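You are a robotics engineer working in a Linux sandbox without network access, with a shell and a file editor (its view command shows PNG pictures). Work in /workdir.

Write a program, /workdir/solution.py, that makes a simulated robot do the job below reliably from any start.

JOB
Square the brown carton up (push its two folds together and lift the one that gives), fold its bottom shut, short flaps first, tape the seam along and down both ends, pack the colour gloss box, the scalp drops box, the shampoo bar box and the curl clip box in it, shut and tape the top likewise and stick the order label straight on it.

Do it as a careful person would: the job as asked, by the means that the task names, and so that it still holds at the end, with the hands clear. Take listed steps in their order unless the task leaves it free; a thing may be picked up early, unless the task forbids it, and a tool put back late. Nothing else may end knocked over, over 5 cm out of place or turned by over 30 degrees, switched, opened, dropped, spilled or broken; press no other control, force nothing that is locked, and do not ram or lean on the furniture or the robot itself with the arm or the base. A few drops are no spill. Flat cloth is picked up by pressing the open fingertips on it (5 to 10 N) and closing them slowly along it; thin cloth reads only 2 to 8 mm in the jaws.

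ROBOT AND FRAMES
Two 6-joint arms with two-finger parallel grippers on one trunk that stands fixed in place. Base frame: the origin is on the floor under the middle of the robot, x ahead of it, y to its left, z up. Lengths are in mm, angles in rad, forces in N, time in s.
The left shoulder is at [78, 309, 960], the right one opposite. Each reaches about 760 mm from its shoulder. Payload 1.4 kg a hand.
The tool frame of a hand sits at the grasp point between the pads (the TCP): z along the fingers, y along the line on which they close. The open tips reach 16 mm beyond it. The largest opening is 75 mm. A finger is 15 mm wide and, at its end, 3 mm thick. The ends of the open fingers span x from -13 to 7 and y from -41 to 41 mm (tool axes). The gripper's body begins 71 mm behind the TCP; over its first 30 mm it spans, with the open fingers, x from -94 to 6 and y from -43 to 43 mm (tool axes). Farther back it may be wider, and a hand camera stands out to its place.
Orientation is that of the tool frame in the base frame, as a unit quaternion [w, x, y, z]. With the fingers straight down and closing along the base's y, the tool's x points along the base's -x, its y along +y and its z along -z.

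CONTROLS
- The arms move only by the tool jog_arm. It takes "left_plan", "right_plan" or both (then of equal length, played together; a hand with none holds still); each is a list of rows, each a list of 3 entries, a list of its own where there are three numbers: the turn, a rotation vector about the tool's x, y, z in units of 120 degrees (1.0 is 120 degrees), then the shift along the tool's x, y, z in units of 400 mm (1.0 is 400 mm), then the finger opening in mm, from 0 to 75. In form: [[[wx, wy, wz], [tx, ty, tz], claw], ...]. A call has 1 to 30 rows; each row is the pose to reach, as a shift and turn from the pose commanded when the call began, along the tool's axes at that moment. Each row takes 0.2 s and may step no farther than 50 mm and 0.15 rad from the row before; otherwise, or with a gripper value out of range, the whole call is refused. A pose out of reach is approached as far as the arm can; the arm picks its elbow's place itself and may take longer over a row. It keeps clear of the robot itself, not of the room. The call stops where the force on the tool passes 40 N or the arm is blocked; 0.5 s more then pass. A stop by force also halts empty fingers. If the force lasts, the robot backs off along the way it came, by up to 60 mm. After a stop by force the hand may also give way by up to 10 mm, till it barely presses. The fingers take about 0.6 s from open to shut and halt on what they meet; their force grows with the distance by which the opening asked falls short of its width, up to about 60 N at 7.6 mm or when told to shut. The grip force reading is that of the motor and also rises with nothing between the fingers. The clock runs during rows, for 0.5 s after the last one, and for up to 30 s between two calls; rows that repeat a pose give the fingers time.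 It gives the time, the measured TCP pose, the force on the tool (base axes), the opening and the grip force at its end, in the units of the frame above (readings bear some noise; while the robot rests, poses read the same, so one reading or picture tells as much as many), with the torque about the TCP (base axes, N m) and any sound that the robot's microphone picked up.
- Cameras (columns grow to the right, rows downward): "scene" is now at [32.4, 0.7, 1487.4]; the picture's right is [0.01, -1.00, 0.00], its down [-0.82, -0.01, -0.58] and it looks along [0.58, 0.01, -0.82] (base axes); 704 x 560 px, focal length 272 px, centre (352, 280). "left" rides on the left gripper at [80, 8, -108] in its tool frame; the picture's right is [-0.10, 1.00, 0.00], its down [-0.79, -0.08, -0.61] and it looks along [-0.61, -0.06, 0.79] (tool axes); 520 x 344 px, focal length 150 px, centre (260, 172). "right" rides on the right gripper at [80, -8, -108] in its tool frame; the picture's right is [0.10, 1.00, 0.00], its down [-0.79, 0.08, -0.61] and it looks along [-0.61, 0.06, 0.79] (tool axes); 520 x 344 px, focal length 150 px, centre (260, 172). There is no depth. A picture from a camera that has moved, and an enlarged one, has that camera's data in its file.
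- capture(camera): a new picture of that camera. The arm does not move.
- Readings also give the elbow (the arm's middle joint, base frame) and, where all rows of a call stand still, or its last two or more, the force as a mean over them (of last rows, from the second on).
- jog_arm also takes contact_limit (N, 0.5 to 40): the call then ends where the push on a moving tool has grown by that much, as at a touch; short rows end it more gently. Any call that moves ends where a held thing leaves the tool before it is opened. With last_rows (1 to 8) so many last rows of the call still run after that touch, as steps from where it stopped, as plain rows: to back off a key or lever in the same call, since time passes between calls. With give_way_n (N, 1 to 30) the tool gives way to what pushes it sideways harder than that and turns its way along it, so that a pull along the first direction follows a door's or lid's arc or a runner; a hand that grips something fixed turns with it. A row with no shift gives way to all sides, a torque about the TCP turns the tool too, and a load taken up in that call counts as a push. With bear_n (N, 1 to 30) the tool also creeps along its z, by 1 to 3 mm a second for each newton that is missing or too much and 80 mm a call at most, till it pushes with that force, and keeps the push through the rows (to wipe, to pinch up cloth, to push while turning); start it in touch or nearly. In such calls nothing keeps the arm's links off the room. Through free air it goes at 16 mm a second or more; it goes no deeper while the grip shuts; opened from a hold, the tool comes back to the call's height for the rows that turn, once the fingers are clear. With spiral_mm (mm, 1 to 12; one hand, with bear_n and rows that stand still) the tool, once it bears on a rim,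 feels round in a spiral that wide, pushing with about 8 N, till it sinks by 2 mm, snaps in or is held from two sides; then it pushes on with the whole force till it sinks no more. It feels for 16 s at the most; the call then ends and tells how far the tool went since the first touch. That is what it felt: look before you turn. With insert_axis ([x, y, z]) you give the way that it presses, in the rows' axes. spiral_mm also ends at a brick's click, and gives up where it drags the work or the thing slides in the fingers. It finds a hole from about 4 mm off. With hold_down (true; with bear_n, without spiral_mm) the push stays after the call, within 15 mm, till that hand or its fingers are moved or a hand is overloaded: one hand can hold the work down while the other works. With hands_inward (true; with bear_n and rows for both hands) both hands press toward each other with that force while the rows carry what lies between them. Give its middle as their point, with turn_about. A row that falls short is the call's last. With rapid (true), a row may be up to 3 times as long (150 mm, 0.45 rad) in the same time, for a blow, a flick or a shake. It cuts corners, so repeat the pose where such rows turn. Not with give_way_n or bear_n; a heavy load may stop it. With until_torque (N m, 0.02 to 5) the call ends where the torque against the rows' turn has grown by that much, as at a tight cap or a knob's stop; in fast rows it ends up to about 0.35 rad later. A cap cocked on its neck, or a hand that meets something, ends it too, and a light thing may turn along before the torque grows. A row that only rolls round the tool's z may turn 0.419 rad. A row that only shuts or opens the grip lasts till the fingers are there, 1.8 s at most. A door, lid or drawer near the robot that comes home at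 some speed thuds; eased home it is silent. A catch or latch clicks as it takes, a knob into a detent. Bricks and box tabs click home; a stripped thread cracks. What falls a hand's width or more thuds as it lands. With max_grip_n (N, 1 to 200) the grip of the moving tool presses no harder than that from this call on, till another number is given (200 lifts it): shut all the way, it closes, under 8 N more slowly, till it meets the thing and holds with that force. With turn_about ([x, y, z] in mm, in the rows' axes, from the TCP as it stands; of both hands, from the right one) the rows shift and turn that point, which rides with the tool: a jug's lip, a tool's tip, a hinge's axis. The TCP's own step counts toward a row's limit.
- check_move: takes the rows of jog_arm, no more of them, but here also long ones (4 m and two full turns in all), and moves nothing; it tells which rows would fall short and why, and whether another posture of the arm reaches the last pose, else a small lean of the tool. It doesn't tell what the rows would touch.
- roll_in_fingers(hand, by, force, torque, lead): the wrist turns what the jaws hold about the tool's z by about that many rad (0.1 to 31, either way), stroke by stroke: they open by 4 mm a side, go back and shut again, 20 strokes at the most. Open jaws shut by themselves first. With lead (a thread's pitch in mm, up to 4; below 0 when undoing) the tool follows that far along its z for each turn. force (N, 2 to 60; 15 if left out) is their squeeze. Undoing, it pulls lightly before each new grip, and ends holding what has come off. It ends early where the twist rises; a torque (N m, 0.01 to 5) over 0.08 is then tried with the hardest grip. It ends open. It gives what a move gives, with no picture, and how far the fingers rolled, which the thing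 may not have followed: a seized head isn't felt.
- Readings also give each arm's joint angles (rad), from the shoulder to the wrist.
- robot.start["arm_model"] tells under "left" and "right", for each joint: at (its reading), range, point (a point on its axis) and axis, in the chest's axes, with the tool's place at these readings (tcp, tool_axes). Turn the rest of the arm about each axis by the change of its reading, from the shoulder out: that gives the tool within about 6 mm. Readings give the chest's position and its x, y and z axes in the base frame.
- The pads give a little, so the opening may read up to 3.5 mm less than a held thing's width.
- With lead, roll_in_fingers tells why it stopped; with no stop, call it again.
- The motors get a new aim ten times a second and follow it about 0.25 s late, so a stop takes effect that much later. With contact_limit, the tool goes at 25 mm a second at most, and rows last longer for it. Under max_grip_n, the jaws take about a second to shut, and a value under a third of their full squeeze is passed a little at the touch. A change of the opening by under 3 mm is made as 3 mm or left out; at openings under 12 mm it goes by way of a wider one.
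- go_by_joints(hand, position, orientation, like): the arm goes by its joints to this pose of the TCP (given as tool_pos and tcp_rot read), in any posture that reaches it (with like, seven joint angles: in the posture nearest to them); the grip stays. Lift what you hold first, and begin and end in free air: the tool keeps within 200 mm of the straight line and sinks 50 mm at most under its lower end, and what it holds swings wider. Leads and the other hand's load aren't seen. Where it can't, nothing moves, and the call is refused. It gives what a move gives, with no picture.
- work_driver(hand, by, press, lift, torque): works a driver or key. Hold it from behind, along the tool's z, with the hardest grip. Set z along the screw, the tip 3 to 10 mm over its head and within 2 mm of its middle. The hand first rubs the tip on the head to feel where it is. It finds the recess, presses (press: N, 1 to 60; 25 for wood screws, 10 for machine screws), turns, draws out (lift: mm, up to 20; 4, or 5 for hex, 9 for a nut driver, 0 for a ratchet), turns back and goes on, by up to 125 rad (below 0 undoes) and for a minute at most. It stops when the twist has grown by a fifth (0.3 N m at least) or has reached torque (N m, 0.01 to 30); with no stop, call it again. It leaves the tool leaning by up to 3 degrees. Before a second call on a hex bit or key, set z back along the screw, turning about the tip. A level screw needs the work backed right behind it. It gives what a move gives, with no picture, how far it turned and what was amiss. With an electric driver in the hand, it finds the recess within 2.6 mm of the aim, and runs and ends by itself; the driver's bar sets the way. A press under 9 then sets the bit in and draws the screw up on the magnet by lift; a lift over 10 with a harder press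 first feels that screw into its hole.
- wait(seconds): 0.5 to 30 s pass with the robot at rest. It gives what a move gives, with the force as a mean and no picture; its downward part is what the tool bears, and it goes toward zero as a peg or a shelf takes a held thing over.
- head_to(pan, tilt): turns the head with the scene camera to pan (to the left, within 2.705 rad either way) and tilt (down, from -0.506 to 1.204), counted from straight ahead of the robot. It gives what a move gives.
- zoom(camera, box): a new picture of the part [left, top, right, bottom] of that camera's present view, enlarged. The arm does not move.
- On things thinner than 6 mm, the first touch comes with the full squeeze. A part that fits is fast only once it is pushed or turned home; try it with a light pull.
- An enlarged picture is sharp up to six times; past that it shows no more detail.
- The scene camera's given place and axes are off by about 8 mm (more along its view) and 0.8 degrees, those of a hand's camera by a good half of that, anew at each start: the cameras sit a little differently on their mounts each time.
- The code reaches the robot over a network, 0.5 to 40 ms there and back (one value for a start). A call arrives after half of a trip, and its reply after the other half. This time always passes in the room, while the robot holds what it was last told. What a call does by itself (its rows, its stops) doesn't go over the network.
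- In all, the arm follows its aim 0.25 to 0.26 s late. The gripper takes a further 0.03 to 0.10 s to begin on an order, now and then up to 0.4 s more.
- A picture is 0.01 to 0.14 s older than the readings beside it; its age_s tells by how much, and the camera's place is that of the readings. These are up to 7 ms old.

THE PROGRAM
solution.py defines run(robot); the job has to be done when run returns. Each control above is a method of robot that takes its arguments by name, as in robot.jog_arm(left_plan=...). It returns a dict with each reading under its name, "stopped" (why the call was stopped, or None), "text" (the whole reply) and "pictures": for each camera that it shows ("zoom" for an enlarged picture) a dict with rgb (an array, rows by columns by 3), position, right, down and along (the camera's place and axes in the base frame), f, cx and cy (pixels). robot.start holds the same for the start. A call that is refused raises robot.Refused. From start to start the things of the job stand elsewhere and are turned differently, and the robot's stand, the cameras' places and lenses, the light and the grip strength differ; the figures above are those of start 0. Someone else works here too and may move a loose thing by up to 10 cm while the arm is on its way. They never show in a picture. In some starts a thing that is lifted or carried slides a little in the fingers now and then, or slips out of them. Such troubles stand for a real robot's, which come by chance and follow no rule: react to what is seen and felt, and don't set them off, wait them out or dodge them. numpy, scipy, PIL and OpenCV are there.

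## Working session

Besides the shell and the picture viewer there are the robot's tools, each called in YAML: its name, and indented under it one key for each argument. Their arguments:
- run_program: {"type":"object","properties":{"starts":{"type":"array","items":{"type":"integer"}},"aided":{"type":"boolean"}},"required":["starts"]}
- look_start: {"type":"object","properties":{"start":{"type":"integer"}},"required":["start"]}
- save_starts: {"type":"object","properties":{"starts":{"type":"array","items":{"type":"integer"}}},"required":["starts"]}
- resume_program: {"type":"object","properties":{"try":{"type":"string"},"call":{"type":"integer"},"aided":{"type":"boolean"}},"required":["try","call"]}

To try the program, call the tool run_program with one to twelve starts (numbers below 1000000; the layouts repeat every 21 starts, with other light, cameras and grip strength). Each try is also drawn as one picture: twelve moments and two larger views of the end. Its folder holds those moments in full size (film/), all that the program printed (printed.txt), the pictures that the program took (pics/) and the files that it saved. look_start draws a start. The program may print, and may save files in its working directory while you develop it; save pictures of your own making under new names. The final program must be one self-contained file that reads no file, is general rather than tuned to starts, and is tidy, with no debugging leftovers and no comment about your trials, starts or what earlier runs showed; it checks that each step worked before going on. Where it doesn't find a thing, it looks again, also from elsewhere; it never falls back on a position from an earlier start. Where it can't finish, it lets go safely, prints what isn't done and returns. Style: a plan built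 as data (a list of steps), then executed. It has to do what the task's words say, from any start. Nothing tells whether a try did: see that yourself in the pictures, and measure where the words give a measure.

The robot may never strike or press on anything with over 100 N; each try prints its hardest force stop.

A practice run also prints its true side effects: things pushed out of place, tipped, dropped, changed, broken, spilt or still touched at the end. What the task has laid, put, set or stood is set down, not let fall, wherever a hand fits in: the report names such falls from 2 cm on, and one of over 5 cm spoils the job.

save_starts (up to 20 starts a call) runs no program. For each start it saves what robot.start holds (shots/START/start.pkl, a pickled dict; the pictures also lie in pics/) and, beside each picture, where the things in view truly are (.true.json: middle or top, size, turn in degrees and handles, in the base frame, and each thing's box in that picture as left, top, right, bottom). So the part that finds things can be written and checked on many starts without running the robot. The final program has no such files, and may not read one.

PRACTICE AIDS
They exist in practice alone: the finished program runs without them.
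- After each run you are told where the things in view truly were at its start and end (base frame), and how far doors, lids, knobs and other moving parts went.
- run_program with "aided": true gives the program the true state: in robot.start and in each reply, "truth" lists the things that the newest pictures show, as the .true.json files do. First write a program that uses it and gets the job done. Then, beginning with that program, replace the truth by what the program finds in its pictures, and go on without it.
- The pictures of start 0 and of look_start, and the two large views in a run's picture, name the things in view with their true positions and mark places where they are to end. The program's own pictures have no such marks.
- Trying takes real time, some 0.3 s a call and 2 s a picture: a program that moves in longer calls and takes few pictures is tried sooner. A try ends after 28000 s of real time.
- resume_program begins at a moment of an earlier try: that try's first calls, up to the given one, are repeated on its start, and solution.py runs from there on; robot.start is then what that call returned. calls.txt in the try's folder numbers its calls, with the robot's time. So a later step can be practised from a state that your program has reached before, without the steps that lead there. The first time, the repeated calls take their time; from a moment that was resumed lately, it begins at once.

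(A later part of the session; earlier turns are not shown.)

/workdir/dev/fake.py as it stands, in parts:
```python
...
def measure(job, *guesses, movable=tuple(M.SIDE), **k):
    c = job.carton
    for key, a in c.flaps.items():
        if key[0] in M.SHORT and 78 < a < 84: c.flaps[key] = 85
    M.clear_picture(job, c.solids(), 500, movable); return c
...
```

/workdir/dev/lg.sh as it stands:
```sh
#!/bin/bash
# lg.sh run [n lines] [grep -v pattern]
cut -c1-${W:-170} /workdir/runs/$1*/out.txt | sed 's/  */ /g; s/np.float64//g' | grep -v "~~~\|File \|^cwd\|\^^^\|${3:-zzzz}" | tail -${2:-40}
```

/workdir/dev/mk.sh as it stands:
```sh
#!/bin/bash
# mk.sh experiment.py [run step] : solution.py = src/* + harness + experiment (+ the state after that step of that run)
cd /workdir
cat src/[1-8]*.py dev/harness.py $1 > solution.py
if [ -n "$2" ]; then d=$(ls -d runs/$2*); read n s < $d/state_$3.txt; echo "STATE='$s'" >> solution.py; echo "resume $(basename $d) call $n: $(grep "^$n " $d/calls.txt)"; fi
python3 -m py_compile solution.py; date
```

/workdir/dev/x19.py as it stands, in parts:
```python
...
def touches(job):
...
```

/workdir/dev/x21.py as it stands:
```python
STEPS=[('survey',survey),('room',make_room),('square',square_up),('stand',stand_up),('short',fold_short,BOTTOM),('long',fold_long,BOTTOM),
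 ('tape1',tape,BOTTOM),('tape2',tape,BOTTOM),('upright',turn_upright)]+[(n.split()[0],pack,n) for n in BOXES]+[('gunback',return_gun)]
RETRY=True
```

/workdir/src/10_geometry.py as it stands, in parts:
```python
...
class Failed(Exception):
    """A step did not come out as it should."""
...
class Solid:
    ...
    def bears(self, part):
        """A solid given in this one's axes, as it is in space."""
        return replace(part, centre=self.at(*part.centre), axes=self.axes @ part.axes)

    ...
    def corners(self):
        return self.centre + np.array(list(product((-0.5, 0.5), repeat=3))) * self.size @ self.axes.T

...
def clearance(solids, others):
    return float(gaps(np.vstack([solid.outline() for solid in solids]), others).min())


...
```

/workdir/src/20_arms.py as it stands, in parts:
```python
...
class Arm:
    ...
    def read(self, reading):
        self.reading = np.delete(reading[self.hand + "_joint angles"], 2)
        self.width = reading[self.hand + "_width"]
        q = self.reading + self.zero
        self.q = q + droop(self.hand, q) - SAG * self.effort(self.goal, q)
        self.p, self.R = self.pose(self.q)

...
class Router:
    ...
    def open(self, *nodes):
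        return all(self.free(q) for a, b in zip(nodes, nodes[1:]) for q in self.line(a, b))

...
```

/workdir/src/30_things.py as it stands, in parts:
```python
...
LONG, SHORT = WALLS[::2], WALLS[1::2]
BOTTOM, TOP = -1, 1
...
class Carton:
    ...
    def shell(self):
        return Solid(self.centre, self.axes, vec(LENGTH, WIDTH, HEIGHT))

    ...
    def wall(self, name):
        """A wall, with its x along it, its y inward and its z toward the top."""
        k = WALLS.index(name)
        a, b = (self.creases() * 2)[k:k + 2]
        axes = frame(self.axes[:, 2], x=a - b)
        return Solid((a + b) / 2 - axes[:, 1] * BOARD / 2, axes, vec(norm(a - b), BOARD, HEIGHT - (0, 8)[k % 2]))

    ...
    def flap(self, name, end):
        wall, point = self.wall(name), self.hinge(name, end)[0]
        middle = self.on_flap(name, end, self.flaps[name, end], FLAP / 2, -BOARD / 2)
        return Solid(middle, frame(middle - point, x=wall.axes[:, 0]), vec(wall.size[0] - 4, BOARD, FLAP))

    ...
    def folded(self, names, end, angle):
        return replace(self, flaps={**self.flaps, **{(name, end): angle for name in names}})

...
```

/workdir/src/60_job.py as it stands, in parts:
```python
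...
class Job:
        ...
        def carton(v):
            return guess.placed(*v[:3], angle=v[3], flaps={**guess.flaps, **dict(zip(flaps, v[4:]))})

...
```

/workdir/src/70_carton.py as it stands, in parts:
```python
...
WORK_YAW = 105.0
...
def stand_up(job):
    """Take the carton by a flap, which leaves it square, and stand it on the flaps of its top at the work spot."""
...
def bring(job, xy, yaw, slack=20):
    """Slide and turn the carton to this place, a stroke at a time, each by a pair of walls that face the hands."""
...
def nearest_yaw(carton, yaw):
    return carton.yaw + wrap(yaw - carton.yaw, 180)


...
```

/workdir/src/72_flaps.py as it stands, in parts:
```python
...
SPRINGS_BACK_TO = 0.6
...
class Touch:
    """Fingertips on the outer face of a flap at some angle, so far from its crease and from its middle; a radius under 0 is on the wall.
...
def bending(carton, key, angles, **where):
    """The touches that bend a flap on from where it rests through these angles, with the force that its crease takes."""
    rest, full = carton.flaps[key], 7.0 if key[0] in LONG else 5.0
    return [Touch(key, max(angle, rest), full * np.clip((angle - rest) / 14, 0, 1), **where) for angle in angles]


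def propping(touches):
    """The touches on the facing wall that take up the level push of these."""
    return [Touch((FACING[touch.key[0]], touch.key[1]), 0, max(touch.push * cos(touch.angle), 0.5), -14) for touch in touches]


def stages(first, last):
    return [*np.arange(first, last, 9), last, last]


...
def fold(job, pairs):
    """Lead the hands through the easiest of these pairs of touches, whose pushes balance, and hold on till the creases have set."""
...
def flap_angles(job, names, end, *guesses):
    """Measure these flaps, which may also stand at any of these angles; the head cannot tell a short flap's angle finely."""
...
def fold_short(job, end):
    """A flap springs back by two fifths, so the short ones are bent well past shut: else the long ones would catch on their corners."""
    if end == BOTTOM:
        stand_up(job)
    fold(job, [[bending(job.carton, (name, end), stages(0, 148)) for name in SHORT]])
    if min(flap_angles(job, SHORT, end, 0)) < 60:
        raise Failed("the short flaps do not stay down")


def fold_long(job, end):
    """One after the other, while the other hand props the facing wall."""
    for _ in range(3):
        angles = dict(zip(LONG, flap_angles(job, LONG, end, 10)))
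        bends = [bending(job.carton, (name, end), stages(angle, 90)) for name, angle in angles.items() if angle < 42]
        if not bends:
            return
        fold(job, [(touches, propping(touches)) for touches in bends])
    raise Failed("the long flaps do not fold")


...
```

```bash
cd /workdir; cat src/64_carry.py
```

```text
# ---------------------------------------------------------------- taking, carrying and dragging

PACKING_REACH = 515.0


@dataclass(eq=False)
class Hold:
    """The tool's place and axes in a thing's own axes, the thing's width there, and by how much the jaws open wider."""
    p: np.ndarray
    R: np.ndarray
    width: float
    spare: float

    def on(self, thing, share=1.0):
        return Way(thing.at(*self.p), thing.axes @ self.R, min(self.width + share * self.spare, OPEN), ZERO, ZERO)


def on_handle(lean, side, back=0):
    return Hold(HANDLE - back * EX, frame(sin(lean) * EX - cos(lean) * EZ, y=side * EY), 22, 44)


def holds_of(name, size):
    """The ways to take a thing from above, each with its cost."""
    if name == GUN:
        holds = [(abs(lean) / 400 + back / 100, on_handle(lean, side, back)) for lean, side, back in product(range(-20, 41, 10), (1, -1), (0, 15, 30))]
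        spheres = hand_spheres("right", 66)
        return [(cost, hold) for cost, hold in holds if gaps(np.column_stack([hold.p + spheres[:, :3] @ hold.R.T, spheres[:, 3]]), KINDS[GUN].bulk[1:]).min() > 12]
    holds = []
    for shift, lean, side in product((0, -0.15, 0.15, -0.3, 0.3), (0, -10, 10, -20, 20, -32, 32, -45, 45, -56, 56), (1, -1)):
        R = frame(rot(EX, lean) @ -EZ, y=side * EX)
        holds.append((abs(shift) / 3 + abs(lean) / 600, Hold(vec(0, shift * size[1], size[2] / 2 - 15) - TIP * R[:, 2], R, size[0], 24)))
    return holds


def load_of(name, seat):
    if name == GUN:
        return Load(GUN_WEIGHT, seat.at(*GUN_MASS_CENTRE), np.array([(*seat.at(*sphere[:3]), sphere[3]) for sphere in GUN_SPHERES]))
    return Load(0.6, seat.centre, np.array([(*seat.at(0, f * seat.size[1], 0), 0.62 * seat.size[0]) for f in (-0.35, 0, 0.35)]))


def rise_from(job, thing):
    """How far a thing must rise to be clear of what is round it."""
    return job.carton.centre[2] + HEIGHT / 2 + FLAP + 14 - thing.corners()[:, 2].min() if job.carton.holds(thing) else 55.0


def hold_eases(job, name, thing, hand, hold, share):
    """How easily a hand takes or leaves a thing at this place, with the jaws so far open."""
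    way, solids = hold.on(thing, share), job.solids(name)
    yield from job.body.eases(hand, [(way.moved(f * rise_from(job, thing) * EZ), solids) for f in (0, 1, 0.3, 0.6)], job.carton.holds(thing))
    yield gaps(job.body.arms[hand].spheres_at(way)[:6], job.solids(name, "table")).min() / 4 + 0.6


def best_carry(job, name, thing, goals, hands=tuple(SIDE), enough=np.inf):
    """The hand, the hold and the goal, of these (cost, goal) pairs, with which the thing is most easily carried; and the ease."""
    picks = [(cost, hand, hold, least(hold_eases(job, name, thing, hand, hold, 1))) for hand in hands for cost, hold in holds_of(name, thing.size)]

    def checks(option):
        hand, hold, goal, ease = option
        yield ease
        yield from hold_eases(job, name, goal, hand, hold, 0.25)

    options = [(cost + more, (hand, hold, goal, ease)) for cost, hand, hold, ease in picks if ease > 0 for more, goal in goals]
    option, ease = best_of(options, checks, enough)
    return option and option[:3], ease


def either_way(box, cost=0.0):
    return [(cost, replace(box, axes=box.axes @ rot(EZ, turn))) for turn in (0, 180)]


def take(job, name, hand, hold):
    body, arm, known = job.body, job.body.arms[hand], job.things[name]
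    job.travel(exact=1, **{hand: hold.on(known).moved(55 * EZ)})
    thing = seen_from(job, hand, name, known)
    if thing is None:
        raise Failed(f"the {name} is no longer where it was")
    body.move(**{hand: hold.on(thing).moved(26 * EZ)}, step=15, exact=1)
    body.move(**{hand: hold.on(thing)}, step=10, exact=2, tag='down')
    if arm.miss()[0] > 8:
        raise Failed(f"the fingers do not get round the {name}")
    body.move(**{hand: Way(grip=0.0)}, hold=9, max_grip_n=200 if name == GUN else 14, tag='shut')
    if abs(arm.width - hold.width + 1) > 4:
        raise Failed(f"the {name} is not in the fingers")
    job.held = Held(name, hand, thing, arm.tool.local(thing))
    arm.load = load_of(name, job.held.seat)
    del job.things[name]
    body.move(**{hand: arm.goal.moved(60 * EZ)}, step=12, hold=1, tag='lift')
    check_held(job)


def check_held(job):
    if job.body.arms[job.held.hand].width < 3:
        raise Failed(f"the {job.held.name} has slipped out")


def note_fall(job):
    """What has slipped out lies about under the hand."""
    held, arm = job.held, job.body.arms[job.held.hand]
    job.things[held.name] = kind_for(held.name, held.seat).at(*place_of(arm.tool.bears(held.seat)))
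    job.held, arm.load = None, Load()


def reseat(job):
    """See how the thing now sits in the fingers, unless the gripper hides most of it: it may have slid or turned between them."""
    check_held(job)
    held, arm = job.held, job.body.arms[job.held.hand]
    if held.seat.centre[0] < -40:
        return
    kind = kind_for(held.name, held.seat)
    picture = job.eyes.look(held.hand)

    def seat(v):
        return Solid(v[:3], turned(v[3:]), ZERO).bears(held.seat)

    v, score = fit(lambda v: [arm.tool.bears(seat(v)).bears(part) for part in kind.shown], np.zeros(6), (5, 1, 5, 0.01, 0.07, 0.01),
                   [picture], [], kind.tint, (16, 7, 3))
    log('   reseat', v[:3], np.degrees(v[3:]), round(score, 2)); seat_truth(job, seat(v))
    if score > 0.6:
        held.seat = seat(v)
        arm.load = load_of(held.name, held.seat)


def put(job, goal):
    body, held, rise = job.body, job.held, rise_from(job, goal)
    hand, arm = held.hand, job.body.arms[held.hand]
    job.travel(exact=1, **{hand: held.at(goal).moved(rise * EZ)})
    reseat(job)
    way = held.at(goal)
    for height in np.arange(rise, 30, -55):
        body.move(**{hand: way.moved(height * EZ)}, step=12, exact=1, tag='lower')
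    body.move(**{hand: way.moved(6 * EZ)}, step=10, exact=2, tag='low')
    check_held(job)
    if arm.miss()[0] > (25 if held.name == GUN else 12):
        raise Failed(f"the {held.name} does not get down to its place")
    arm.load = Load()
    body.move(**{hand: way.moved(ZERO, -(5 if held.name == GUN else 1.5) * EZ)}, step=3, hold=2, tag='set')
    free = replace(way, grip=min(arm.width + (40 if held.name == GUN else 12), OPEN))
    body.move(**{hand: free}, hold=2, max_grip_n=200)
    job.held, job.things[held.name] = None, goal
    body.move(**{hand: free.moved(25 * EZ)}, step=8, exact=1, tag='free')
    body.move(**{hand: free.moved(rise * EZ)}, step=15)


def carry(job, name, hand, hold, goal):
    log('carry', name, hand, hold.p, hold.R[:, 2].round(2).tolist(), place_of(job.things[name]), '->', place_of(goal))
    take(job, name, hand, hold)
    put(job, goal)


def plan_drag(job, name, courses):
    among = job.solids(), job.solids(name)
    return job.aim(lambda h, R: [(touching(courses[h][k], -EZ, R), among[k]) for k in (0, -1)], dict.fromkeys(courses, downward(48)))


def drag(job, name, courses, force):
    """Drag a thing over the table with a fingertip of one or both hands pressed on it, through each hand's points."""
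    body, R = job.body, feasible(plan_drag(job, name, courses), f"drag the {name}")

    def at(k, push):
        return {h: touching(points[k], -EZ, R[h], push) for h, points in courses.items()}

    job.travel(**at(0, -35))
    body.move(**at(0, -8), exact=2)
    body.move(**at(0, force), hold=1, tag='press')
    body.move(**{h: [touching(b, -EZ, R[h], force).moved(ZERO, force * (0.3 * unit(b - a + 1e-6) - EZ)) for a, b in zip(points, points[1:])]
                 for h, points in courses.items()}, step=6, hold=1, tag='slid')
    body.move(**at(-1, 0))
    body.move(**at(-1, -40))


def drag_box(job, name, point, shift):
    points = [point, point + shift]
    hand = max(SIDE, key=lambda h: plan_drag(job, name, {h: points})[1] - max(norm(p - shoulder_of(h)) for p in points) / 300)
    drag(job, name, {hand: points}, 8)


def draw_near(job, name):
    """Drag a box that neither hand can take to where one can."""
    box, others = job.things[name], job.solids(name, "table")

    def checks(shift):
        yield job.on_table([box.moved(shift)]) / 15
        yield clearance([box.moved(f * shift) for f in (0.3, 0.6, 1)], others) / 8
        yield best_carry(job, name, box.moved(shift), [(0, box.moved(shift))], enough=1)[1]

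    shifts = [far * heading(way) for far in (50, 80, 110, 140) for way in range(100, 261, 16)]
    shift = feasible(best_of([(norm(shift) / 400, shift) for shift in shifts], checks, 1), f"get at the {name}")
    log('draw near', name, box.centre, shift)
    drag_box(job, name, box.at(0, 0, box.size[2] / 2) - box.size[0] / 5 * unit(shift), shift)
    job.things[name] = box.moved(shift)


def plan_aside(job, name):
    """The carry that takes a box to a free place left of the carton's work, within easy reach of the left hand; and its ease."""
    (near, _), (_, left) = job.top()
    box, others, goals = job.things[name], job.solids(name, "table"), []
    for x, y, turn in grid((near + 40, 640, 25), (job.lane + 20, left - 20, 25), (-20, 21, 20)):
        out = vec(x, y, 0) - level(shoulder_of("left"))
        spot = standing(x, y, TABLE, azimuth(out) - 90 + turn, box.size)
        if job.on_table([spot]) > 10 and spot.corners()[:, 1].min() > job.lane and (room := clearance([spot], others)) > 26:
            cost = max(abs(norm(out) - 420) - 70, 0) / 300 + abs(turn) / 200 + min(room, 80) / 600 + (left - y) / 1500
            goals += either_way(spot, cost)
    return best_carry(job, name, box, goals, enough=0.9)


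def set_aside(job, name):
    for _ in range(3):
        how, ease = plan_aside(job, name)
        if ease > 0.25:
            return carry(job, name, *how)
        draw_near(job, name)
        find(job, name)
    raise Failed(f"no way to set the {name} aside")


def make_room(job):
    """Choose where the carton is to be worked on and where to be packed, and set the boxes that lie in its way aside."""
    fixed, near = job.solids("carton", "table", *BOXES), job.top()[0, 0]
    wanted = vec(max(near + 85, 420), -150)

    def checks(xy):
        yield (gaps(np.array([(*xy, z, 0) for z in (760, 820, 900)]), fixed).min() - 140) / 30

    spots = grid((near + 85, wanted[0] + 1, 5), (-250, -50, 10))
    job.work_spot = feasible(best_of([(norm(xy - wanted) / 300, xy) for xy in spots], checks), "stand the carton on the table")
    ahead = max(near + 65, 380) - shoulder_of("left")[0]
    job.packing_spot = shoulder_of("left")[:2] + vec(ahead, -np.sqrt(PACKING_REACH**2 - ahead**2))
    job.lane = max(job.work_spot[1] + 190, job.packing_spot[1] + 165, job.carton.creases()[0][1] + 100)
    log('spots', job.work_spot, job.packing_spot, 'lane', job.lane)
    for name in BOXES:
        find(job, name)
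    while strays := [name for name in BOXES if job.things[name].corners()[:, 1].min() < job.lane - 12]:
        name = max(strays, key=lambda name: plan_aside(job, name)[1] - job.things[name].centre[0] / 5000)
        set_aside(job, name)
        find(job, name)
```

```bash
cd /workdir && python3 - <<'E'
import re
p='src/72_flaps.py'; s=open(p).read()
s=s.replace('''def stages(first, last):
    return [*np.arange(first, last, 9), last, last]
''','''def holding(carton, key, touches):
    """Both hands' touches where one first presses this short flap down on the goods, out of the way of the long flap that the other then bends."""
    aside = 30 * np.sign(carton.wall(touches[0].key[0]).axes[:, 1] @ carton.wall(key[0]).axes[:, 0])
    swing = free_swing(carton, key)
    presses = [Touch(key, angle, push, 45, aside) for angle, push in zip(np.linspace(SPRINGS_BACK_TO * swing - 6, swing + 6, 6), (0, 1, 3, 4, 6, 10))]
    return [replace(touches[0], push=-7)] * len(presses) + touches, presses + presses[-1:] * len(touches)


def stages(first, last):
    return [*np.arange(first, last, 9), last, last]


def free_swing(carton, key):
    """How far a short flap can be bent before it meets the goods, up to as far as it needs."""
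    goods = [carton.shell.bears(box) for box in carton.goods.values()]
    return next((angle - 2 for angle in range(92, 149, 2) if goods and clearance([carton.folded(key[:1], key[1], angle).flap(*key)], goods) < 0), 148)
''')
s=s.replace('''    """A flap springs back by two fifths, so the short ones are bent well past shut: else the long ones would catch on their corners."""
    if end == BOTTOM:
        stand_up(job)
    fold(job, [[bending(job.carton, (name, end), stages(0, 148)) for name in SHORT]])
    if min(flap_angles(job, SHORT, end, 0)) < 60:
        raise Failed("the short flaps do not stay down")
''','''    """A flap springs back by two fifths, so the short ones are bent well past shut: else the long ones would catch on their corners."""
    if end == BOTTOM:
        stand_up(job)
    else:
        bring(job, job.work_spot, nearest_yaw(measure(job), WORK_YAW), 30)
    fold(job, [[bending(job.carton, (name, end), np.minimum(stages(0, 148), free_swing(job.carton, (name, end)))) for name in SHORT]])
    if min(flap_angles(job, SHORT, end, 0)) < 45:
        raise Failed("the short flaps do not stay down")
''')
s=s.replace('''    """One after the other, while the other hand props the facing wall."""
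    for _ in range(3):
        angles = dict(zip(LONG, flap_angles(job, LONG, end, 10)))
        bends = [bending(job.carton, (name, end), stages(angle, 90)) for name, angle in angles.items() if angle < 42]
        if not bends:
            return
        fold(job, [(touches, propping(touches)) for touches in bends])
    raise Failed("the long flaps do not fold")
''','''    """One after the other, while the other hand props the facing wall, or holds down a short flap till a long one keeps it down."""
    risen = [name for name in SHORT if free_swing(job.carton, (name, end)) < 135]
    for _ in range(3):
        angles = dict(zip(LONG, flap_angles(job, LONG, end, 10)))
        bends = [bending(job.carton, (name, end), stages(angle, 90)) for name, angle in angles.items() if angle < 42]
        if not bends:
            return
        if risen and len(bends) == 2:
            fold(job, [holding(job.carton, (risen[0], end), touches) for touches in bends])
        else:
            fold(job, [(touches, propping(touches)) for touches in bends])
        job.carton = job.carton.folded(risen, end, 86)
    raise Failed("the long flaps do not fold")
''')
open(p,'w').write(s)
p='dev/x21.py'; s=open(p).read()
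s=s.replace("+[('gunback',return_gun)]","+[('tshort',fold_short,TOP),('tlong',fold_long,TOP),('tape3',tape,TOP),('tape4',tape,TOP),('gunback',return_gun)]")
open(p,'w').write(s)
E
cat dev/all.sh; sed -n 1,200p dev/fake.py
```

```text
#!/bin/bash
# all.sh last from K... : dry runs, two at a time
export OMP_NUM_THREADS=1; last=$1; from=$2; shift 2; [ $from = - ] && from=
printf '%s\n' "$@" | xargs -P2 -I{} sh -c "echo {} \$(python3 /workdir/dev/fake.py {} $last $from 2>&1 | tail -1) \$(grep -c '^carry' /tmp/fake/{}/out.txt) carries \$(grep -c '!!\|no route' /tmp/fake/{}/out.txt) warn \$(grep '^==' /tmp/fake/{}/out.txt | tail -1) \$(grep 'Failed:\|Error' /tmp/fake/{}/out.txt | tail -1)"
"""Dry run of solution.py on a perfect robot from the surveyed layouts: fake.py K [last step]"""
import sys, pickle, os, json, types, numpy as np
k = sys.argv[1]; os.makedirs(f'/tmp/fake/{k}', exist_ok=True); os.chdir(f'/tmp/fake/{k}')
if os.path.exists('out.txt'): os.remove('out.txt')
M = types.ModuleType('solution'); sys.modules['solution'] = M; G = M.__dict__
exec(compile(open('/workdir/solution.py').read(), 'solution.py', 'exec'), G)
class Fake:
    class Refused(Exception): pass
    start = {}; t = 0
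    def reply(s):
        out = dict(t=round(s.t, 1), stopped=None, text='')
        for h, a in s.job.body.arms.items():
            q = a.solve(a.goal); q = np.clip(q - a.zero - M.droop(h, q) + M.SAG * a.effort(a.goal, q), M.LOW, M.HIGH)
            out.update({h + '_joint angles': np.insert(q, 2, 0), h + '_width': s.width(h, a), h + '_force': [0, 0, 0]})
        return out
    def width(s, h, a):
        if a.goal.grip: a.had = None; return a.goal.grip
        if getattr(a, 'had', None): return a.had
        if a.width > 15:
            for n, t in s.job.things.items():
                if n in M.BOXES and np.linalg.norm(t.centre - a.goal.p) < 55: a.had = t.size[0]; return a.had
                if n == M.GUN and np.linalg.norm(t.centre - a.goal.p) < 90: a.had = 21.8; return 21.8
            if np.linalg.norm(s.job.carton.flap('back', -1).centre - a.goal.p) < 60: a.had = 3; return 3
        return 0.0
    def jog_arm(s, **k): s.t += 0.5 + 0.2 * len(k.get('left_plan') or k.get('right_plan')); return s.reply()
    def wait(s, seconds): s.t += seconds; return s.reply()
    def go_by_joints(s, **k): s.t += 0.7; return s.reply()
f = Fake()
_thaw = M.thaw
def thaw(o):
    x = _thaw(o)
    if isinstance(x, M.Job):
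        f.job = x
        for a, v in dict(work_spot=None,packing_spot=None, lane=None, gun_home=None, taped=set()).items(): vars(x).setdefault(a, v)
        vars(x.carton).setdefault('goods', {})
    return x
M.thaw = thaw
M.Eyes.look = lambda *a, **k: None
def measure(job, *guesses, movable=tuple(M.SIDE), **k):
    c = job.carton
    for key, a in c.flaps.items():
        if key[0] in M.SHORT and 78 < a < 84: c.flaps[key] = 85
    M.clear_picture(job, c.solids(), 500, movable); return c
def find(job, name):
    M.clear_picture(job, M.kind_for(name, job.things[name]).parts(M.place_of(job.things[name])), 300); return job.things[name]
M.measure, M.find = measure, find
M.seen_from = lambda job, hand, name, thing: thing
M.shows_tape = lambda *a: True
M.reseat = M.peek = M.see = lambda *a, **k: None
M.Arm.learn = lambda *a: None
for name in ('wall_taped', 'label_pose'):
    if 'FAKE_' + name in G: G[name] = G['FAKE_' + name]
if len(sys.argv) > 3: M.STATE = open(f'state_{sys.argv[3]}.txt').read().split()[1]
else: M.STATE = open(f'/workdir/v/lay/{k}.txt').read().split()[1]
if len(sys.argv) > 2 and sys.argv[2] != '-': M.STEPS = M.STEPS[:[s[0] for s in M.STEPS].index(sys.argv[2]) + 1]
M.RETRY = False
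M.run(f)
```

```bash
cd /workdir && dev/mk.sh dev/x21.py && time dev/all.sh - - 12 0; awk '/== curl/{p=1} p' /tmp/fake/12/out.txt | grep "^aim\|^fold\|==\|!!\|no route\|Failed" | cut -c1-260
```

```text
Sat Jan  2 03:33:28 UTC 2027
0 failed in short 3 carries 0 warn == stand done #104 t=209.9 cpu=3.6 solution.Failed: no way to fold the flaps
12 7 carries 5 warn == gunback done #665 t=1334.4 cpu=0.3
== curl done #418 t=847.0 cpu=0.9
aim 1.0 [('l', 1.0, [-0.06, -0.58, -0.81], [-0.48, -0.69, 0.54]), ('r', 1.0, [0.0, 0.41, -0.91], [0.0, 0.91, 0.41])]
aim 1.0 [('l', 1.0, [-0.06, -0.58, -0.81], [-0.48, -0.69, 0.54]), ('r', 1.0, [0.0, 0.41, -0.91], [0.0, 0.91, 0.41])]
aim 0.64 [('l', np.float64(0.64), [0.2, -0.35, -0.91], [-0.46, 0.79, -0.41]), ('r', np.float64(0.76), [0.0, 0.41, -0.91], [-0.5, 0.79, 0.35])]
fold {'left': Touch(key=('right', 1), angle=np.int64(148), push=np.float64(5.0), radius=55.0, aside=0.0), 'right': Touch(key=('left', 1), angle=np.int64(102), push=np.float64(5.0), radius=55.0, aside=0.0)}
== tshort done #462 t=919.5 cpu=4.5
aim 0.5 [('l', np.float64(0.55), [0.57, -0.48, -0.67], [0.78, 0.57, 0.25]), ('r', np.float64(0.5), [0.04, 0.2, -0.98], [0.5, -0.85, -0.16])]
aim -0.08 [('l', -0.0, [0.06, -0.86, -0.5], [1.0, 0.04, 0.06]), ('r', 1.0, [0.04, 0.2, -0.98], [-0.5, 0.85, 0.16])]
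aim 0.52 [('l', np.float64(0.56), [0.37, -0.64, -0.67], [-0.33, 0.58, -0.74]), ('r', np.float64(0.52), [-0.06, 0.58, -0.81], [-0.85, 0.39, 0.35])]
fold {'left': Touch(key=('back', 1), angle=90, push=np.float64(7.0), radius=55.0, aside=0.0), 'right': Touch(key=('left', 1), angle=np.float64(108.0), push=10, radius=45, aside=np.float64(-30.0))}
aim 0.95 [('l', 1.0, [0.37, -0.64, -0.67], [0.87, 0.5, -0.0]), ('r', 1.0, [0.04, 0.2, -0.98], [-0.87, 0.49, 0.07])]
aim 0.61 [('l', np.float64(0.61), [-0.19, -0.84, -0.5], [0.79, 0.17, -0.59]), ('r', 1.0, [0.0, 0.0, -1.0], [-1.0, 0.0, 0.0])]
fold {'left': Touch(key=('front', 1), angle=90, push=np.float64(7.0), radius=55.0, aside=0.0), 'right': Touch(key=('back', 1), angle=0, push=0.5, radius=-14, aside=0.0)}
== tlong done #523 t=1015.0 cpu=12.3
aim 1.0 [('l', 1.0, [0.11, -0.41, -0.91], [-0.23, 0.88, -0.42])]
== tape3 done #565 t=1120.6 cpu=1.1
aim 1.0 [('l', 1.0, [0.35, -0.2, -0.91], [0.04, 0.98, -0.2]), ('r', 1.0, [0.13, 0.73, -0.67], [-0.99, 0.06, -0.13])]
aim 1.0 [('l', 1.0, [0.35, -0.2, -0.91], [0.04, 0.98, -0.2]), ('r', 1.0, [0.13, 0.73, -0.67], [-0.99, 0.06, -0.13])]
aim 1.0 [('l', 1.0, [0.18, -0.56, -0.81], [-0.82, 0.37, -0.44]), ('r', 1.0, [-0.06, 0.58, -0.81], [-1.0, -0.02, 0.06])]
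aim 1.0 [('l', 1.0, [0.18, -0.56, -0.81], [-0.82, 0.37, -0.44]), ('r', 1.0, [-0.06, 0.58, -0.81], [-1.0, -0.02, 0.06])]
aim 1.0 [('l', 1.0, [-0.0, -0.41, -0.91], [-0.5, -0.79, 0.35]), ('r', 1.0, [0.2, 0.35, -0.91], [-0.98, 0.04, -0.2])]
aim 1.0 [('l', 1.0, [-0.0, -0.41, -0.91], [-0.5, -0.79, 0.35]), ('r', 1.0, [0.2, 0.35, -0.91], [-0.98, 0.04, -0.2])]
aim 1.0 [('l', 1.0, [0.11, -0.41, -0.91], [-0.23, 0.88, -0.42])]
== tape4 done #647 t=1304.2 cpu=5.2
== gunback done #665 t=1334.4 cpu=0.3
real	1m27.613s
user	1m55.631s
sys	0m0.173s
```

```bash
cd /workdir && grep "!!\|no route" /tmp/fake/12/out.txt; grep "^aim\|^fold\|==\|!!\|no route\|Failed\|spots\|hold" /tmp/fake/0/out.txt | cut -c1-220; dev/mk.sh dev/x21.py 078_start12 curl
```

```text
  no route left [(16, -1), (1, 14)] 1 7 [1.22, 0.67, 1.99, -0.17, 1.87, -0.59] [0.98, 0.41, 2.74, -1.38, 1.58, -1.4]
  no route left [(1, 176), (35, 19)] 10 1 [-1.09, 0.24, 1.51, 1.4, 1.57, -0.05] [1.24, 0.56, 1.84, -0.2, 2.11, -0.62]
  no route left [(1, 176), (35, 19)] 10 1 [-1.09, 0.24, 1.51, 1.4, 1.57, -0.05] [1.24, 0.56, 1.84, -0.2, 2.11, -0.62]
  no route left [(0, 17), (1, 176)] 1 10 [1.23, 0.56, 1.83, -0.2, 2.1, -0.62] [-1.09, 0.24, 1.51, 1.4, 1.57, -0.05]
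  no route left [(0, 17), (1, 176)] 1 10 [1.23, 0.56, 1.83, -0.2, 2.1, -0.62] [-1.09, 0.24, 1.51, 1.4, 1.57, -0.05]
spots [ 480.1 -150. ] [460.1 -24.2] lane 140.76499303981035
aim 1.0 [('l', 1.0, [0.57, -0.48, -0.67], [-0.54, -0.83, 0.13])]
aim 1.0 [('r', 1.0, [0.59, -0.0, -0.81], [0.4, -0.87, 0.29])]
aim 1.0 [('r', 1.0, [0.59, -0.0, -0.81], [0.4, -0.87, 0.29])]
== room done #66 t=124.0 cpu=14.5
aim 1.0 [('l', 1.0, [0.18, -0.56, -0.81], [-0.54, -0.74, 0.39]), ('r', 1.0, [0.0, 0.0, -1.0], [-1.0, 0.0, 0.0])]
== square done #95 t=189.8 cpu=7.8
hold left (-50, 50, 1) [ 480.1 -150.   105. ] 0.79
== stand done #104 t=209.9 cpu=3.6
aim 0.05 [('l', 0.6, [0.2, -0.35, -0.91], [-0.46, 0.79, -0.41]), ('r', np.float64(0.41), [0.2, 0.35, -0.91], [-0.46, -0.79, -0.41])]
    raise Failed(f"no way to {what}")
solution.Failed: no way to fold the flaps
resume 078_start12 call 748: 748 1445.1 s zoom
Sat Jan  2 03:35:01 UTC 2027
```

resume_program:
  try: "078_start12"
  call: 748
  aided: true

```text
start 12: the program ran to its end; ended at 2153 s after 359 calls; force stops 0; side effects: none; picture: runs/079_start12/film.png
truly, at the start (base frame, mm): brown carton middle [440.0, -145.0, 742.0], turned -90.0 degrees; colour gloss box middle [359.0, 245.0, 758.0], turned 14.0 degrees; brown carton inside top [398.0, -145.0, 818.0], turned -90.0 degrees; scalp drops box middle [491.0, 96.0, 758.0], turned 84.0 degrees; shampoo bar box middle [310.0, 81.0, 755.0], turned -53.0 degrees; curl clip box middle [533.0, 201.0, 752.0], turned -28.0 degrees; order label middle [590.0, 80.0, 815.0], turned -90.0 degrees; brown carton left bottom flap middle [358.0, -110.0, 748.0], turned to 0.0 degrees (shut 90.0, open 0.0); brown carton front bottom flap middle [354.0, -145.0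, 742.0], turned to 0.0 degrees (shut 90.0, open 0.0); brown carton left wall middle [440.0, -110.0, 748.0], turned to 2.0 degrees (shut 90.0, open 0.0); brown carton back bottom flap middle [354.0, -295.0, 751.0], turned to 0.0 degrees (shut 90.0, open 0.0); brown carton left top flap middle [522.0, -110.0, 748.0], turned to 0.0 degrees (shut 90.0, open 0.0); brown carton front top flap middle [526.0, -145.0, 742.0], turned to 0.0 degrees (shut 90.0, open 0.0); brown carton back wall middle [440.0, -295.0, 751.0], turned to 178.0 degrees (shut 90.0, open 0.0); brown carton back top flap middle [526.0, -295.0, 751.0], turned to 0.0 degrees (shut 90.0, open 0.0); label feeder middle [616.0, 80.0, 777.0], turned -90.0 degrees
truly, at the end (base frame, mm): brown carton middle [497.0, -125.0, 790.0], turned -75.0 degrees; colour gloss box middle [374.0, -118.0, 765.0], turned -167.0 degrees; shampoo bar box middle [367.0, -101.0, 798.0], turned -167.0 degrees; curl clip box middle [437.0, -86.0, 796.0], turned 14.0 degrees; order label middle [590.0, 80.0, 815.0], turned -90.0 degrees; red tape gun middle [544.0, -514.0, 769.0], turned 95.0 degrees
truly, parts that move: brown carton left bottom flap turns from 90 (shut) to 0 (open) degrees: 0 at the start, 0 to 90.2 on the way, 89.7 at the end; brown carton front bottom flap turns from 90 (shut) to 0 (open) degrees: 0 at the start, 0 to 90.4 on the way, 90 at the end; brown carton left wall turns from 90 (shut) to 0 (open) degrees: 2 at the start, 2 to 88.6 on the way, 88.6 at the end; brown carton back bottom flap turns from 90 (shut) to 0 (open) degrees: 0 at the start, 0 to 90.3 on the way, 90 at the end; brown carton left top flap turns from 90 (shut) to 0 (open) degrees: 0 at the start, 0 to 105.1 on the way, 90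 at the end; brown carton front top flap turns from 90 (shut) to 0 (open) degrees: 0 at the start, -0.8 to 90.4 on the way, 90.3 at the end; brown carton back wall turns from 90 (shut) to 0 (open) degrees: 178 at the start, 91.4 to 178 on the way, 91.4 at the end; brown carton back top flap turns from 90 (shut) to 0 (open) degrees: 0 at the start, -0.3 to 90.4 on the way, 90.2 at the end
tlong: the long flaps do not fold
tape4: an arm was held up on its way
tape4: no way to turn the tape gun
tape4: no way to turn the tape gun
tape4: no way to turn the tape gun
failed in tape4
```

```bash
cd /workdir; W=210 dev/lg.sh 079 150 "^aim\|confirm\| down \| free \| lift \| lower \| low \| set \| true \| near \|trace"
```

```text
 seen #752 [ 384.4 -101.7 789.8] psi=-74.6 ang=87.1 fb=90 rb=90 bb=90 lb=90 s=[0.55, 0.55] moved=[-3.1 -0.5] -0.2
 TRUE #752 [ 387.7 -101.5 789.9] psi=-74.3 ang=87.1 up=[0.1 0. ] n=2
 seen #763 [ 418. -148.9 789.8] psi=-73.8 ang=87.0 fb=90 rb=90 bb=90 lb=90 s=[0.55, 0.55] moved=[-0.5 1.1] 1.2
 TRUE #763 [ 421.5 -149. 790. ] psi=-73.6 ang=87.4 rb=90 lb=90 bb=90 fb=90 up=[-0. 0.] n=11
fold {'left': Touch(key=('right', 1), angle=np.int64(148), push=(5.0), radius=55.0, aside=0.0), 'right': Touch(key=('left', 1), angle=np.int64(106), push=(5.0), radius=55.0, aside=0.0)}
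 seen #800 [ 418.1 -148.1 789.8] psi=-74.0 ang=87.1 fb=90 rb=90 rt=89 bb=90 lb=90 lt=64 s=[0.57, 0.56, 0.48, 0.52, 0.45] moved=[0.2 0.8] -0.2
 TRUE #800 [ 421.5 -147.8 790. ] psi=-73.7 ang=87.1 up=[0. 0.] n=2
== tshort done #800 t=1532.2 cpu=18.0
 seen #804 [ 418.1 -148.1 789.8] psi=-74.0 ang=87.1 fb=90 rb=90 rt=89 bb=90 lb=90 lt=64 s=[0.57, 0.57, 0.57, 0.57, 0.57] moved=[0. 0.] 0.0
 TRUE #804 [ 421.5 -147.8 790. ] psi=-73.6 ang=87.1 up=[0. 0.] n=2
fold {'left': Touch(key=('back', 1), angle=90, push=(7.0), radius=55.0, aside=0.0), 'right': Touch(key=('left', 1), angle=(112.0), push=10, radius=45, aside=(-30.0))}
 seen #840 [ 416.5 -148.2 789.8] psi=-73.7 ang=87.4 fb=90 rb=90 rt=89 bb=90 bt=50 lb=90 lt=86 s=[0.58, 0.58, 0.58, 0.58, 0.58] moved=[-1.7 -0.1] 0.3
 TRUE #840 [ 420.5 -147.8 790. ] psi=-73.3 ang=87.4 up=[0. 0.] n=2
fold {'left': Touch(key=('front', 1), angle=90, push=(7.0), radius=55.0, aside=0.0), 'right': Touch(key=('back', 1), angle=0, push=0.5, radius=-14, aside=0.0)}
 seen #870 [ 350. -181.2 789.8] psi=-57.1 ang=88.3 fb=90 ft=37 rb=90 rt=89 bb=90 bt=52 lb=90 lt=86 s=[0.19, 0.58, 0.58, 0.58, 0.58] moved=[-66.4 -33. ] 16.6
 TRUE #870 [ 354.4 -181.5 790. ] psi=-56.7 ang=88.6 ft=37 lt=87 up=[-0. 0.] n=5
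fold {'left': Touch(key=('back', 1), angle=0, push=0.5, radius=-14, aside=0.0), 'right': Touch(key=('front', 1), angle=90, push=(7.0), radius=55.0, aside=0.0)}
 ?? #876 r e=[1.4 0.1 5.2] p=[ 294.3 -218.5 916.2] q=[0.08, -0.22, 2.31, 0.85, 1.45, 1.14] dq=[ 0.1 1.4 -0. 0.1 0.1 0.1] cmd=[ 0.5 -0.5 0.6 -1. -0.9 -0.5] apart=86 trunk=134
MISHAP tlong the long flaps do not fold # 891
 seen #903 [ 349.7 -181.4 789.8] psi=-57.1 ang=88.4 fb=90 ft=52 rb=90 rt=89 bb=90 bt=51 lb=90 lt=86 s=[0.61, 0.61, 0.62, 0.62, 0.61] moved=[-0.4 -0.2] 0.0
 TRUE #903 [ 354.1 -181.5 790. ] psi=-56.9 ang=88.6 ft=52 lt=88 up=[ 0. -0.] n=5
== tlong done #903 t=1749.2 cpu=59.7
 seen #904 [ 349.7 -181.4 789.8] psi=-57.1 ang=88.4 fb=90 ft=52 rb=90 rt=89 bb=90 bt=51 lb=90 lt=86 s=[0.62, 0.61, 0.61, 0.38] moved=[0. 0.] 0.0
 TRUE #904 [ 354.1 -181.5 790. ] psi=-56.9 ang=88.6 ft=52 lt=88 up=[ 0. -0.] n=5
 seen #916 [ 419.7 -150.7 789.8] psi=-75.7 ang=88.1 fb=90 ft=52 rb=90 rt=89 bb=90 bt=51 lb=90 lt=86 s=[0.6, 0.6] moved=[ 1.2 -0.7] -0.7
 TRUE #916 [ 424.1 -151.5 790. ] psi=-75.6 ang=88.6 lt=88 rt=92 rb=90 lb=90 bt=53 ft=52 bb=90 up=[0. 0.] n=11
 ?? #924 l e=[0.7 0.4 4.8] p=[ 170.7 560.4 1004.8] q=[-1.09, 0.22, 1.49, 1.4, 1.57, -0.04] dq=[-0.1 1. 0. 0.3 -0.1 -0. ] cmd=[ 0.2 -1.3 0.9 -0.9 0.9 0.6] apart=620 trunk=178
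 shut #931 t=1809.1 r tip=[ 428.4 -566.5 754.9] e=[0.4 0.7 0.8] re=[0. 0. 0.2] w=21.8
 shut #938 t=1825.4 l tip=[401.3 -84. 842.3] e=[-2.3 3.4 1.9] re=[1.2 0.2 0.2] w=39.7
 seen #939 [ 419.7 -150.7 789.8] psi=-75.7 ang=88.1 fb=90 ft=90 rb=90 rt=90 bb=90 bt=90 lb=90 lt=90 s=[0.59, 0.58] moved=[0. 0.] 0.0
 TRUE #939 [ 423.9 -151.5 790. ] psi=-75.7 ang=88.6 rt=92 bt=90 ft=90 rb=90 bb=90 fb=90 lt=90 up=[ 0. -0.] n=10
 reseat [ 0.9 -0.1 0. ] [ 0.1 0.9 -0.2] 0.8
 roll #947 t=1840.6 r tip=[ 499.1 -402.4 917.3] e=[-0.4 -4.7 1.6] re=[-0.9 -0.6 -0.5] w=21.8
 roll #948 t=1844.7 r tip=[ 484.2 -357.2 974.7] e=[-14.1 38.1 8.7] re=[10.4 4.5 6.1] w=21.8
 roll #949 t=1849.9 r tip=[ 476.3 -330.4 1008.1] e=[-12. 24.6 -3.4] re=[7.1 3.8 3.5] w=21.8
 roll #950 t=1853.9 r tip=[ 467.4 -299.6 1020.7] e=[-10.6 14.4 -8.3] re=[4.3 3.4 1.7] w=21.8
 roll #951 t=1859.6 r tip=[ 444.5 -170.3 1040.9] e=[1.1 6.3 0.1] re=[1.9 0. 0.9] w=21.8
 roll #956 t=1873.9 r tip=[ 418. -65.6 1039.3] e=[0.4 9.4 1.4] re=[ 3.2 -0.4 1. ] w=21.8
 reseat [0.1 0.1 7.7] [ 0.3 -2.5 0.2] 0.72
 seen #977 [ 419.7 -150.5 789.8] psi=-75.7 ang=88.5 fb=90 ft=90 rb=90 rt=90 bb=90 bt=90 lb=90 lt=90 s=[0.48, 0.48, 0.35] moved=[0.1 0.1] 0.0
 TRUE #977 [ 423.7 -150.5 789.9] psi=-75.2 ang=88.5 up=[0.1 0. ] n=1
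 tape [0.52, 0.52, 0.51, 0.51, 0.51, 0.51, 0.5, 0.5, 0.5, 0.5, 0.49, 0.48, 0.49]
 tape [0.42, 0.41, 0.39, 0.39, 0.37]
== tape3 done #982 t=1918.6 cpu=9.4
 seen #983 [ 419.8 -150.6 789.8] psi=-75.7 ang=88.5 fb=90 ft=90 rb=90 rt=90 bb=90 bt=90 lb=90 lt=90 s=[0.49, 0.49, 0.36, 0.49] moved=[ 0. -0.] 0.1
 TRUE #983 [ 424. -150.9 790. ] psi=-75.6 ang=88.5 lt=90 lb=90 bt=90 bb=90 ft=90 fb=90 up=[-0. 0.] n=9
 seen #999 [ 417.1 -154.8 789.8] psi=-30.4 ang=88.6 fb=90 ft=90 rb=90 rt=90 bb=90 bt=90 lb=90 lt=90 s=[0.48, 0.47] moved=[-1.3 -4.8] 1.6
 TRUE #999 [ 422.3 -154.7 790. ] psi=-30.6 ang=88.5 lt=90 lb=90 ft=90 bt=90 fb=90 bb=90 rt=92 up=[-0. -0.] n=10
 seen #1017 [ 436.6 -136.9 789.8] psi=48.8 ang=88.9 fb=90 ft=90 rb=90 rt=90 bb=90 bt=90 lb=90 lt=90 s=[0.5, 0.5] moved=[18.1 13.1] -9.2
 TRUE #1017 [ 440.7 -137.5 790. ] psi=48.3 ang=88.5 ft=90 fb=90 rt=92 lt=90 bt=90 rb=90 lb=90 bb=90 up=[-0. 0.] n=11
 seen #1030 [ 419.4 -147.1 789.8] psi=105.7 ang=88.3 fb=90 ft=90 rb=90 rt=90 bb=90 bt=90 lb=90 lt=90 s=[0.49, 0.49] moved=[0.9 2.9] 0.7
 TRUE #1030 [ 423.5 -147.6 790. ] psi=105.7 ang=88.5 rt=92 lt=90 lb=90 rb=90 bt=90 ft=90 bb=90 up=[ 0. -0.] n=11
 shut #1044 t=2033.9 r tip=[ 427.5 -567.7 754.9] e=[-0.6 -0.8 0.6] re=[-0. -0.1 -0.1] w=21.8
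 shut #1051 t=2049.9 l tip=[392.8 -71.7 842.6] e=[-8.5 12. 2.5] re=[2.7 2.2 0.4] w=39.6
 seen #1052 [ 418.9 -147.3 789.8] psi=105.9 ang=88.5 fb=90 ft=90 rb=90 rt=90 bb=90 bt=90 lb=90 lt=90 s=[0.52, 0.52] moved=[-0.4 -0.3] 0.3
 TRUE #1052 [ 423.5 -147.9 790. ] psi=105.8 ang=88.5 lt=90 bt=90 ft=90 lb=90 bb=90 fb=90 rt=92 up=[-0. -0.] n=10
 reseat [-2. 0.7 0. ] [0. 0. 0.2] 0.8
 roll #1060 t=2065.1 r tip=[ 504.6 -395.6 915.3] e=[-0.3 -4.3 0.6] re=[-1.2 -0.7 -0.4] w=21.8
 roll #1061 t=2069.2 r tip=[ 489.6 -351.3 976.5] e=[-14. 37.7 11.4] re=[9.9 4.2 6.3] w=21.8
 roll #1062 t=2074.4 r tip=[ 480.2 -324.7 1008.6] e=[-12.3 24.6 -1.7] re=[6.8 3.6 3.6] w=21.8
 roll #1063 t=2078.4 r tip=[ 470.7 -293.5 1019.7] e=[-10.3 15.3 -8. ] re=[4.2 3.5 2. ] w=21.8
 roll #1064 t=2084.1 r tip=[ 443.9 -165.3 1039.5] e=[1.3 7.6 0. ] re=[2. 0.3 1. ] w=21.8
 roll #1069 t=2098.3 r tip=[ 415.1 -62.2 1038.6] e=[ 1.2 10. 2. ] re=[ 3.1 -0.1 1.1] w=21.8
 STOP 1072 stopped in row 11 (right hand): the held thing left the tool; the commanded pose is now the measured one
 TEXT 1072 heard: thud
 ?? #1072 r e=[ 34.2 51. 146.5] p=[ 458.2 -517.8 972.1] q=[-0.71, 0.48, 1.36, 1.09, 1.29, 1.57] dq=[ -8.8 12.8 14.6 -20. -3.4 13.1] cmd=[0. 0. 0. 0. 0. 0.] apart=591 trunk=164
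MISHAP tape4 an arm was held up on its way # 1073
 seen #1081 [ 419. -146.9 789.8] psi=105.4 ang=88.5 fb=90 ft=90 rb=90 rt=90 bb=90 bt=90 lb=90 lt=90 s=[0.43, 0.43, 0.34, 0.43] moved=[0. 0.5] -0.6
 TRUE #1081 [ 423.4 -146.6 789.9] psi=104.9 ang=88.5 up=[-0.1 -0. ] n=1
MISHAP tape4 no way to turn the tape gun # 1082
 seen #1090 [ 419.1 -147.3 789.8] psi=105.3 ang=88.2 fb=90 ft=90 rb=90 rt=90 bb=90 bt=90 lb=90 lt=90 s=[0.43, 0.44, 0.34, 0.44] moved=[ 0.1 -0.4] -0.0
 TRUE #1090 [ 423.5 -147. 789.9] psi=104.9 ang=88.2 up=[-0.1 -0. ] n=1
MISHAP tape4 no way to turn the tape gun # 1091
 seen #1099 [ 419. -146.9 789.8] psi=105.3 ang=88.5 fb=90 ft=90 rb=90 rt=90 bb=90 bt=90 lb=90 lt=90 s=[0.43, 0.43, 0.34, 0.43] moved=[-0.1 0.4] -0.1
 TRUE #1099 [ 423.3 -146.6 789.9] psi=104.9 ang=88.5 up=[-0.1 -0. ] n=1
MISHAP tape4 no way to turn the tape gun # 1100
```

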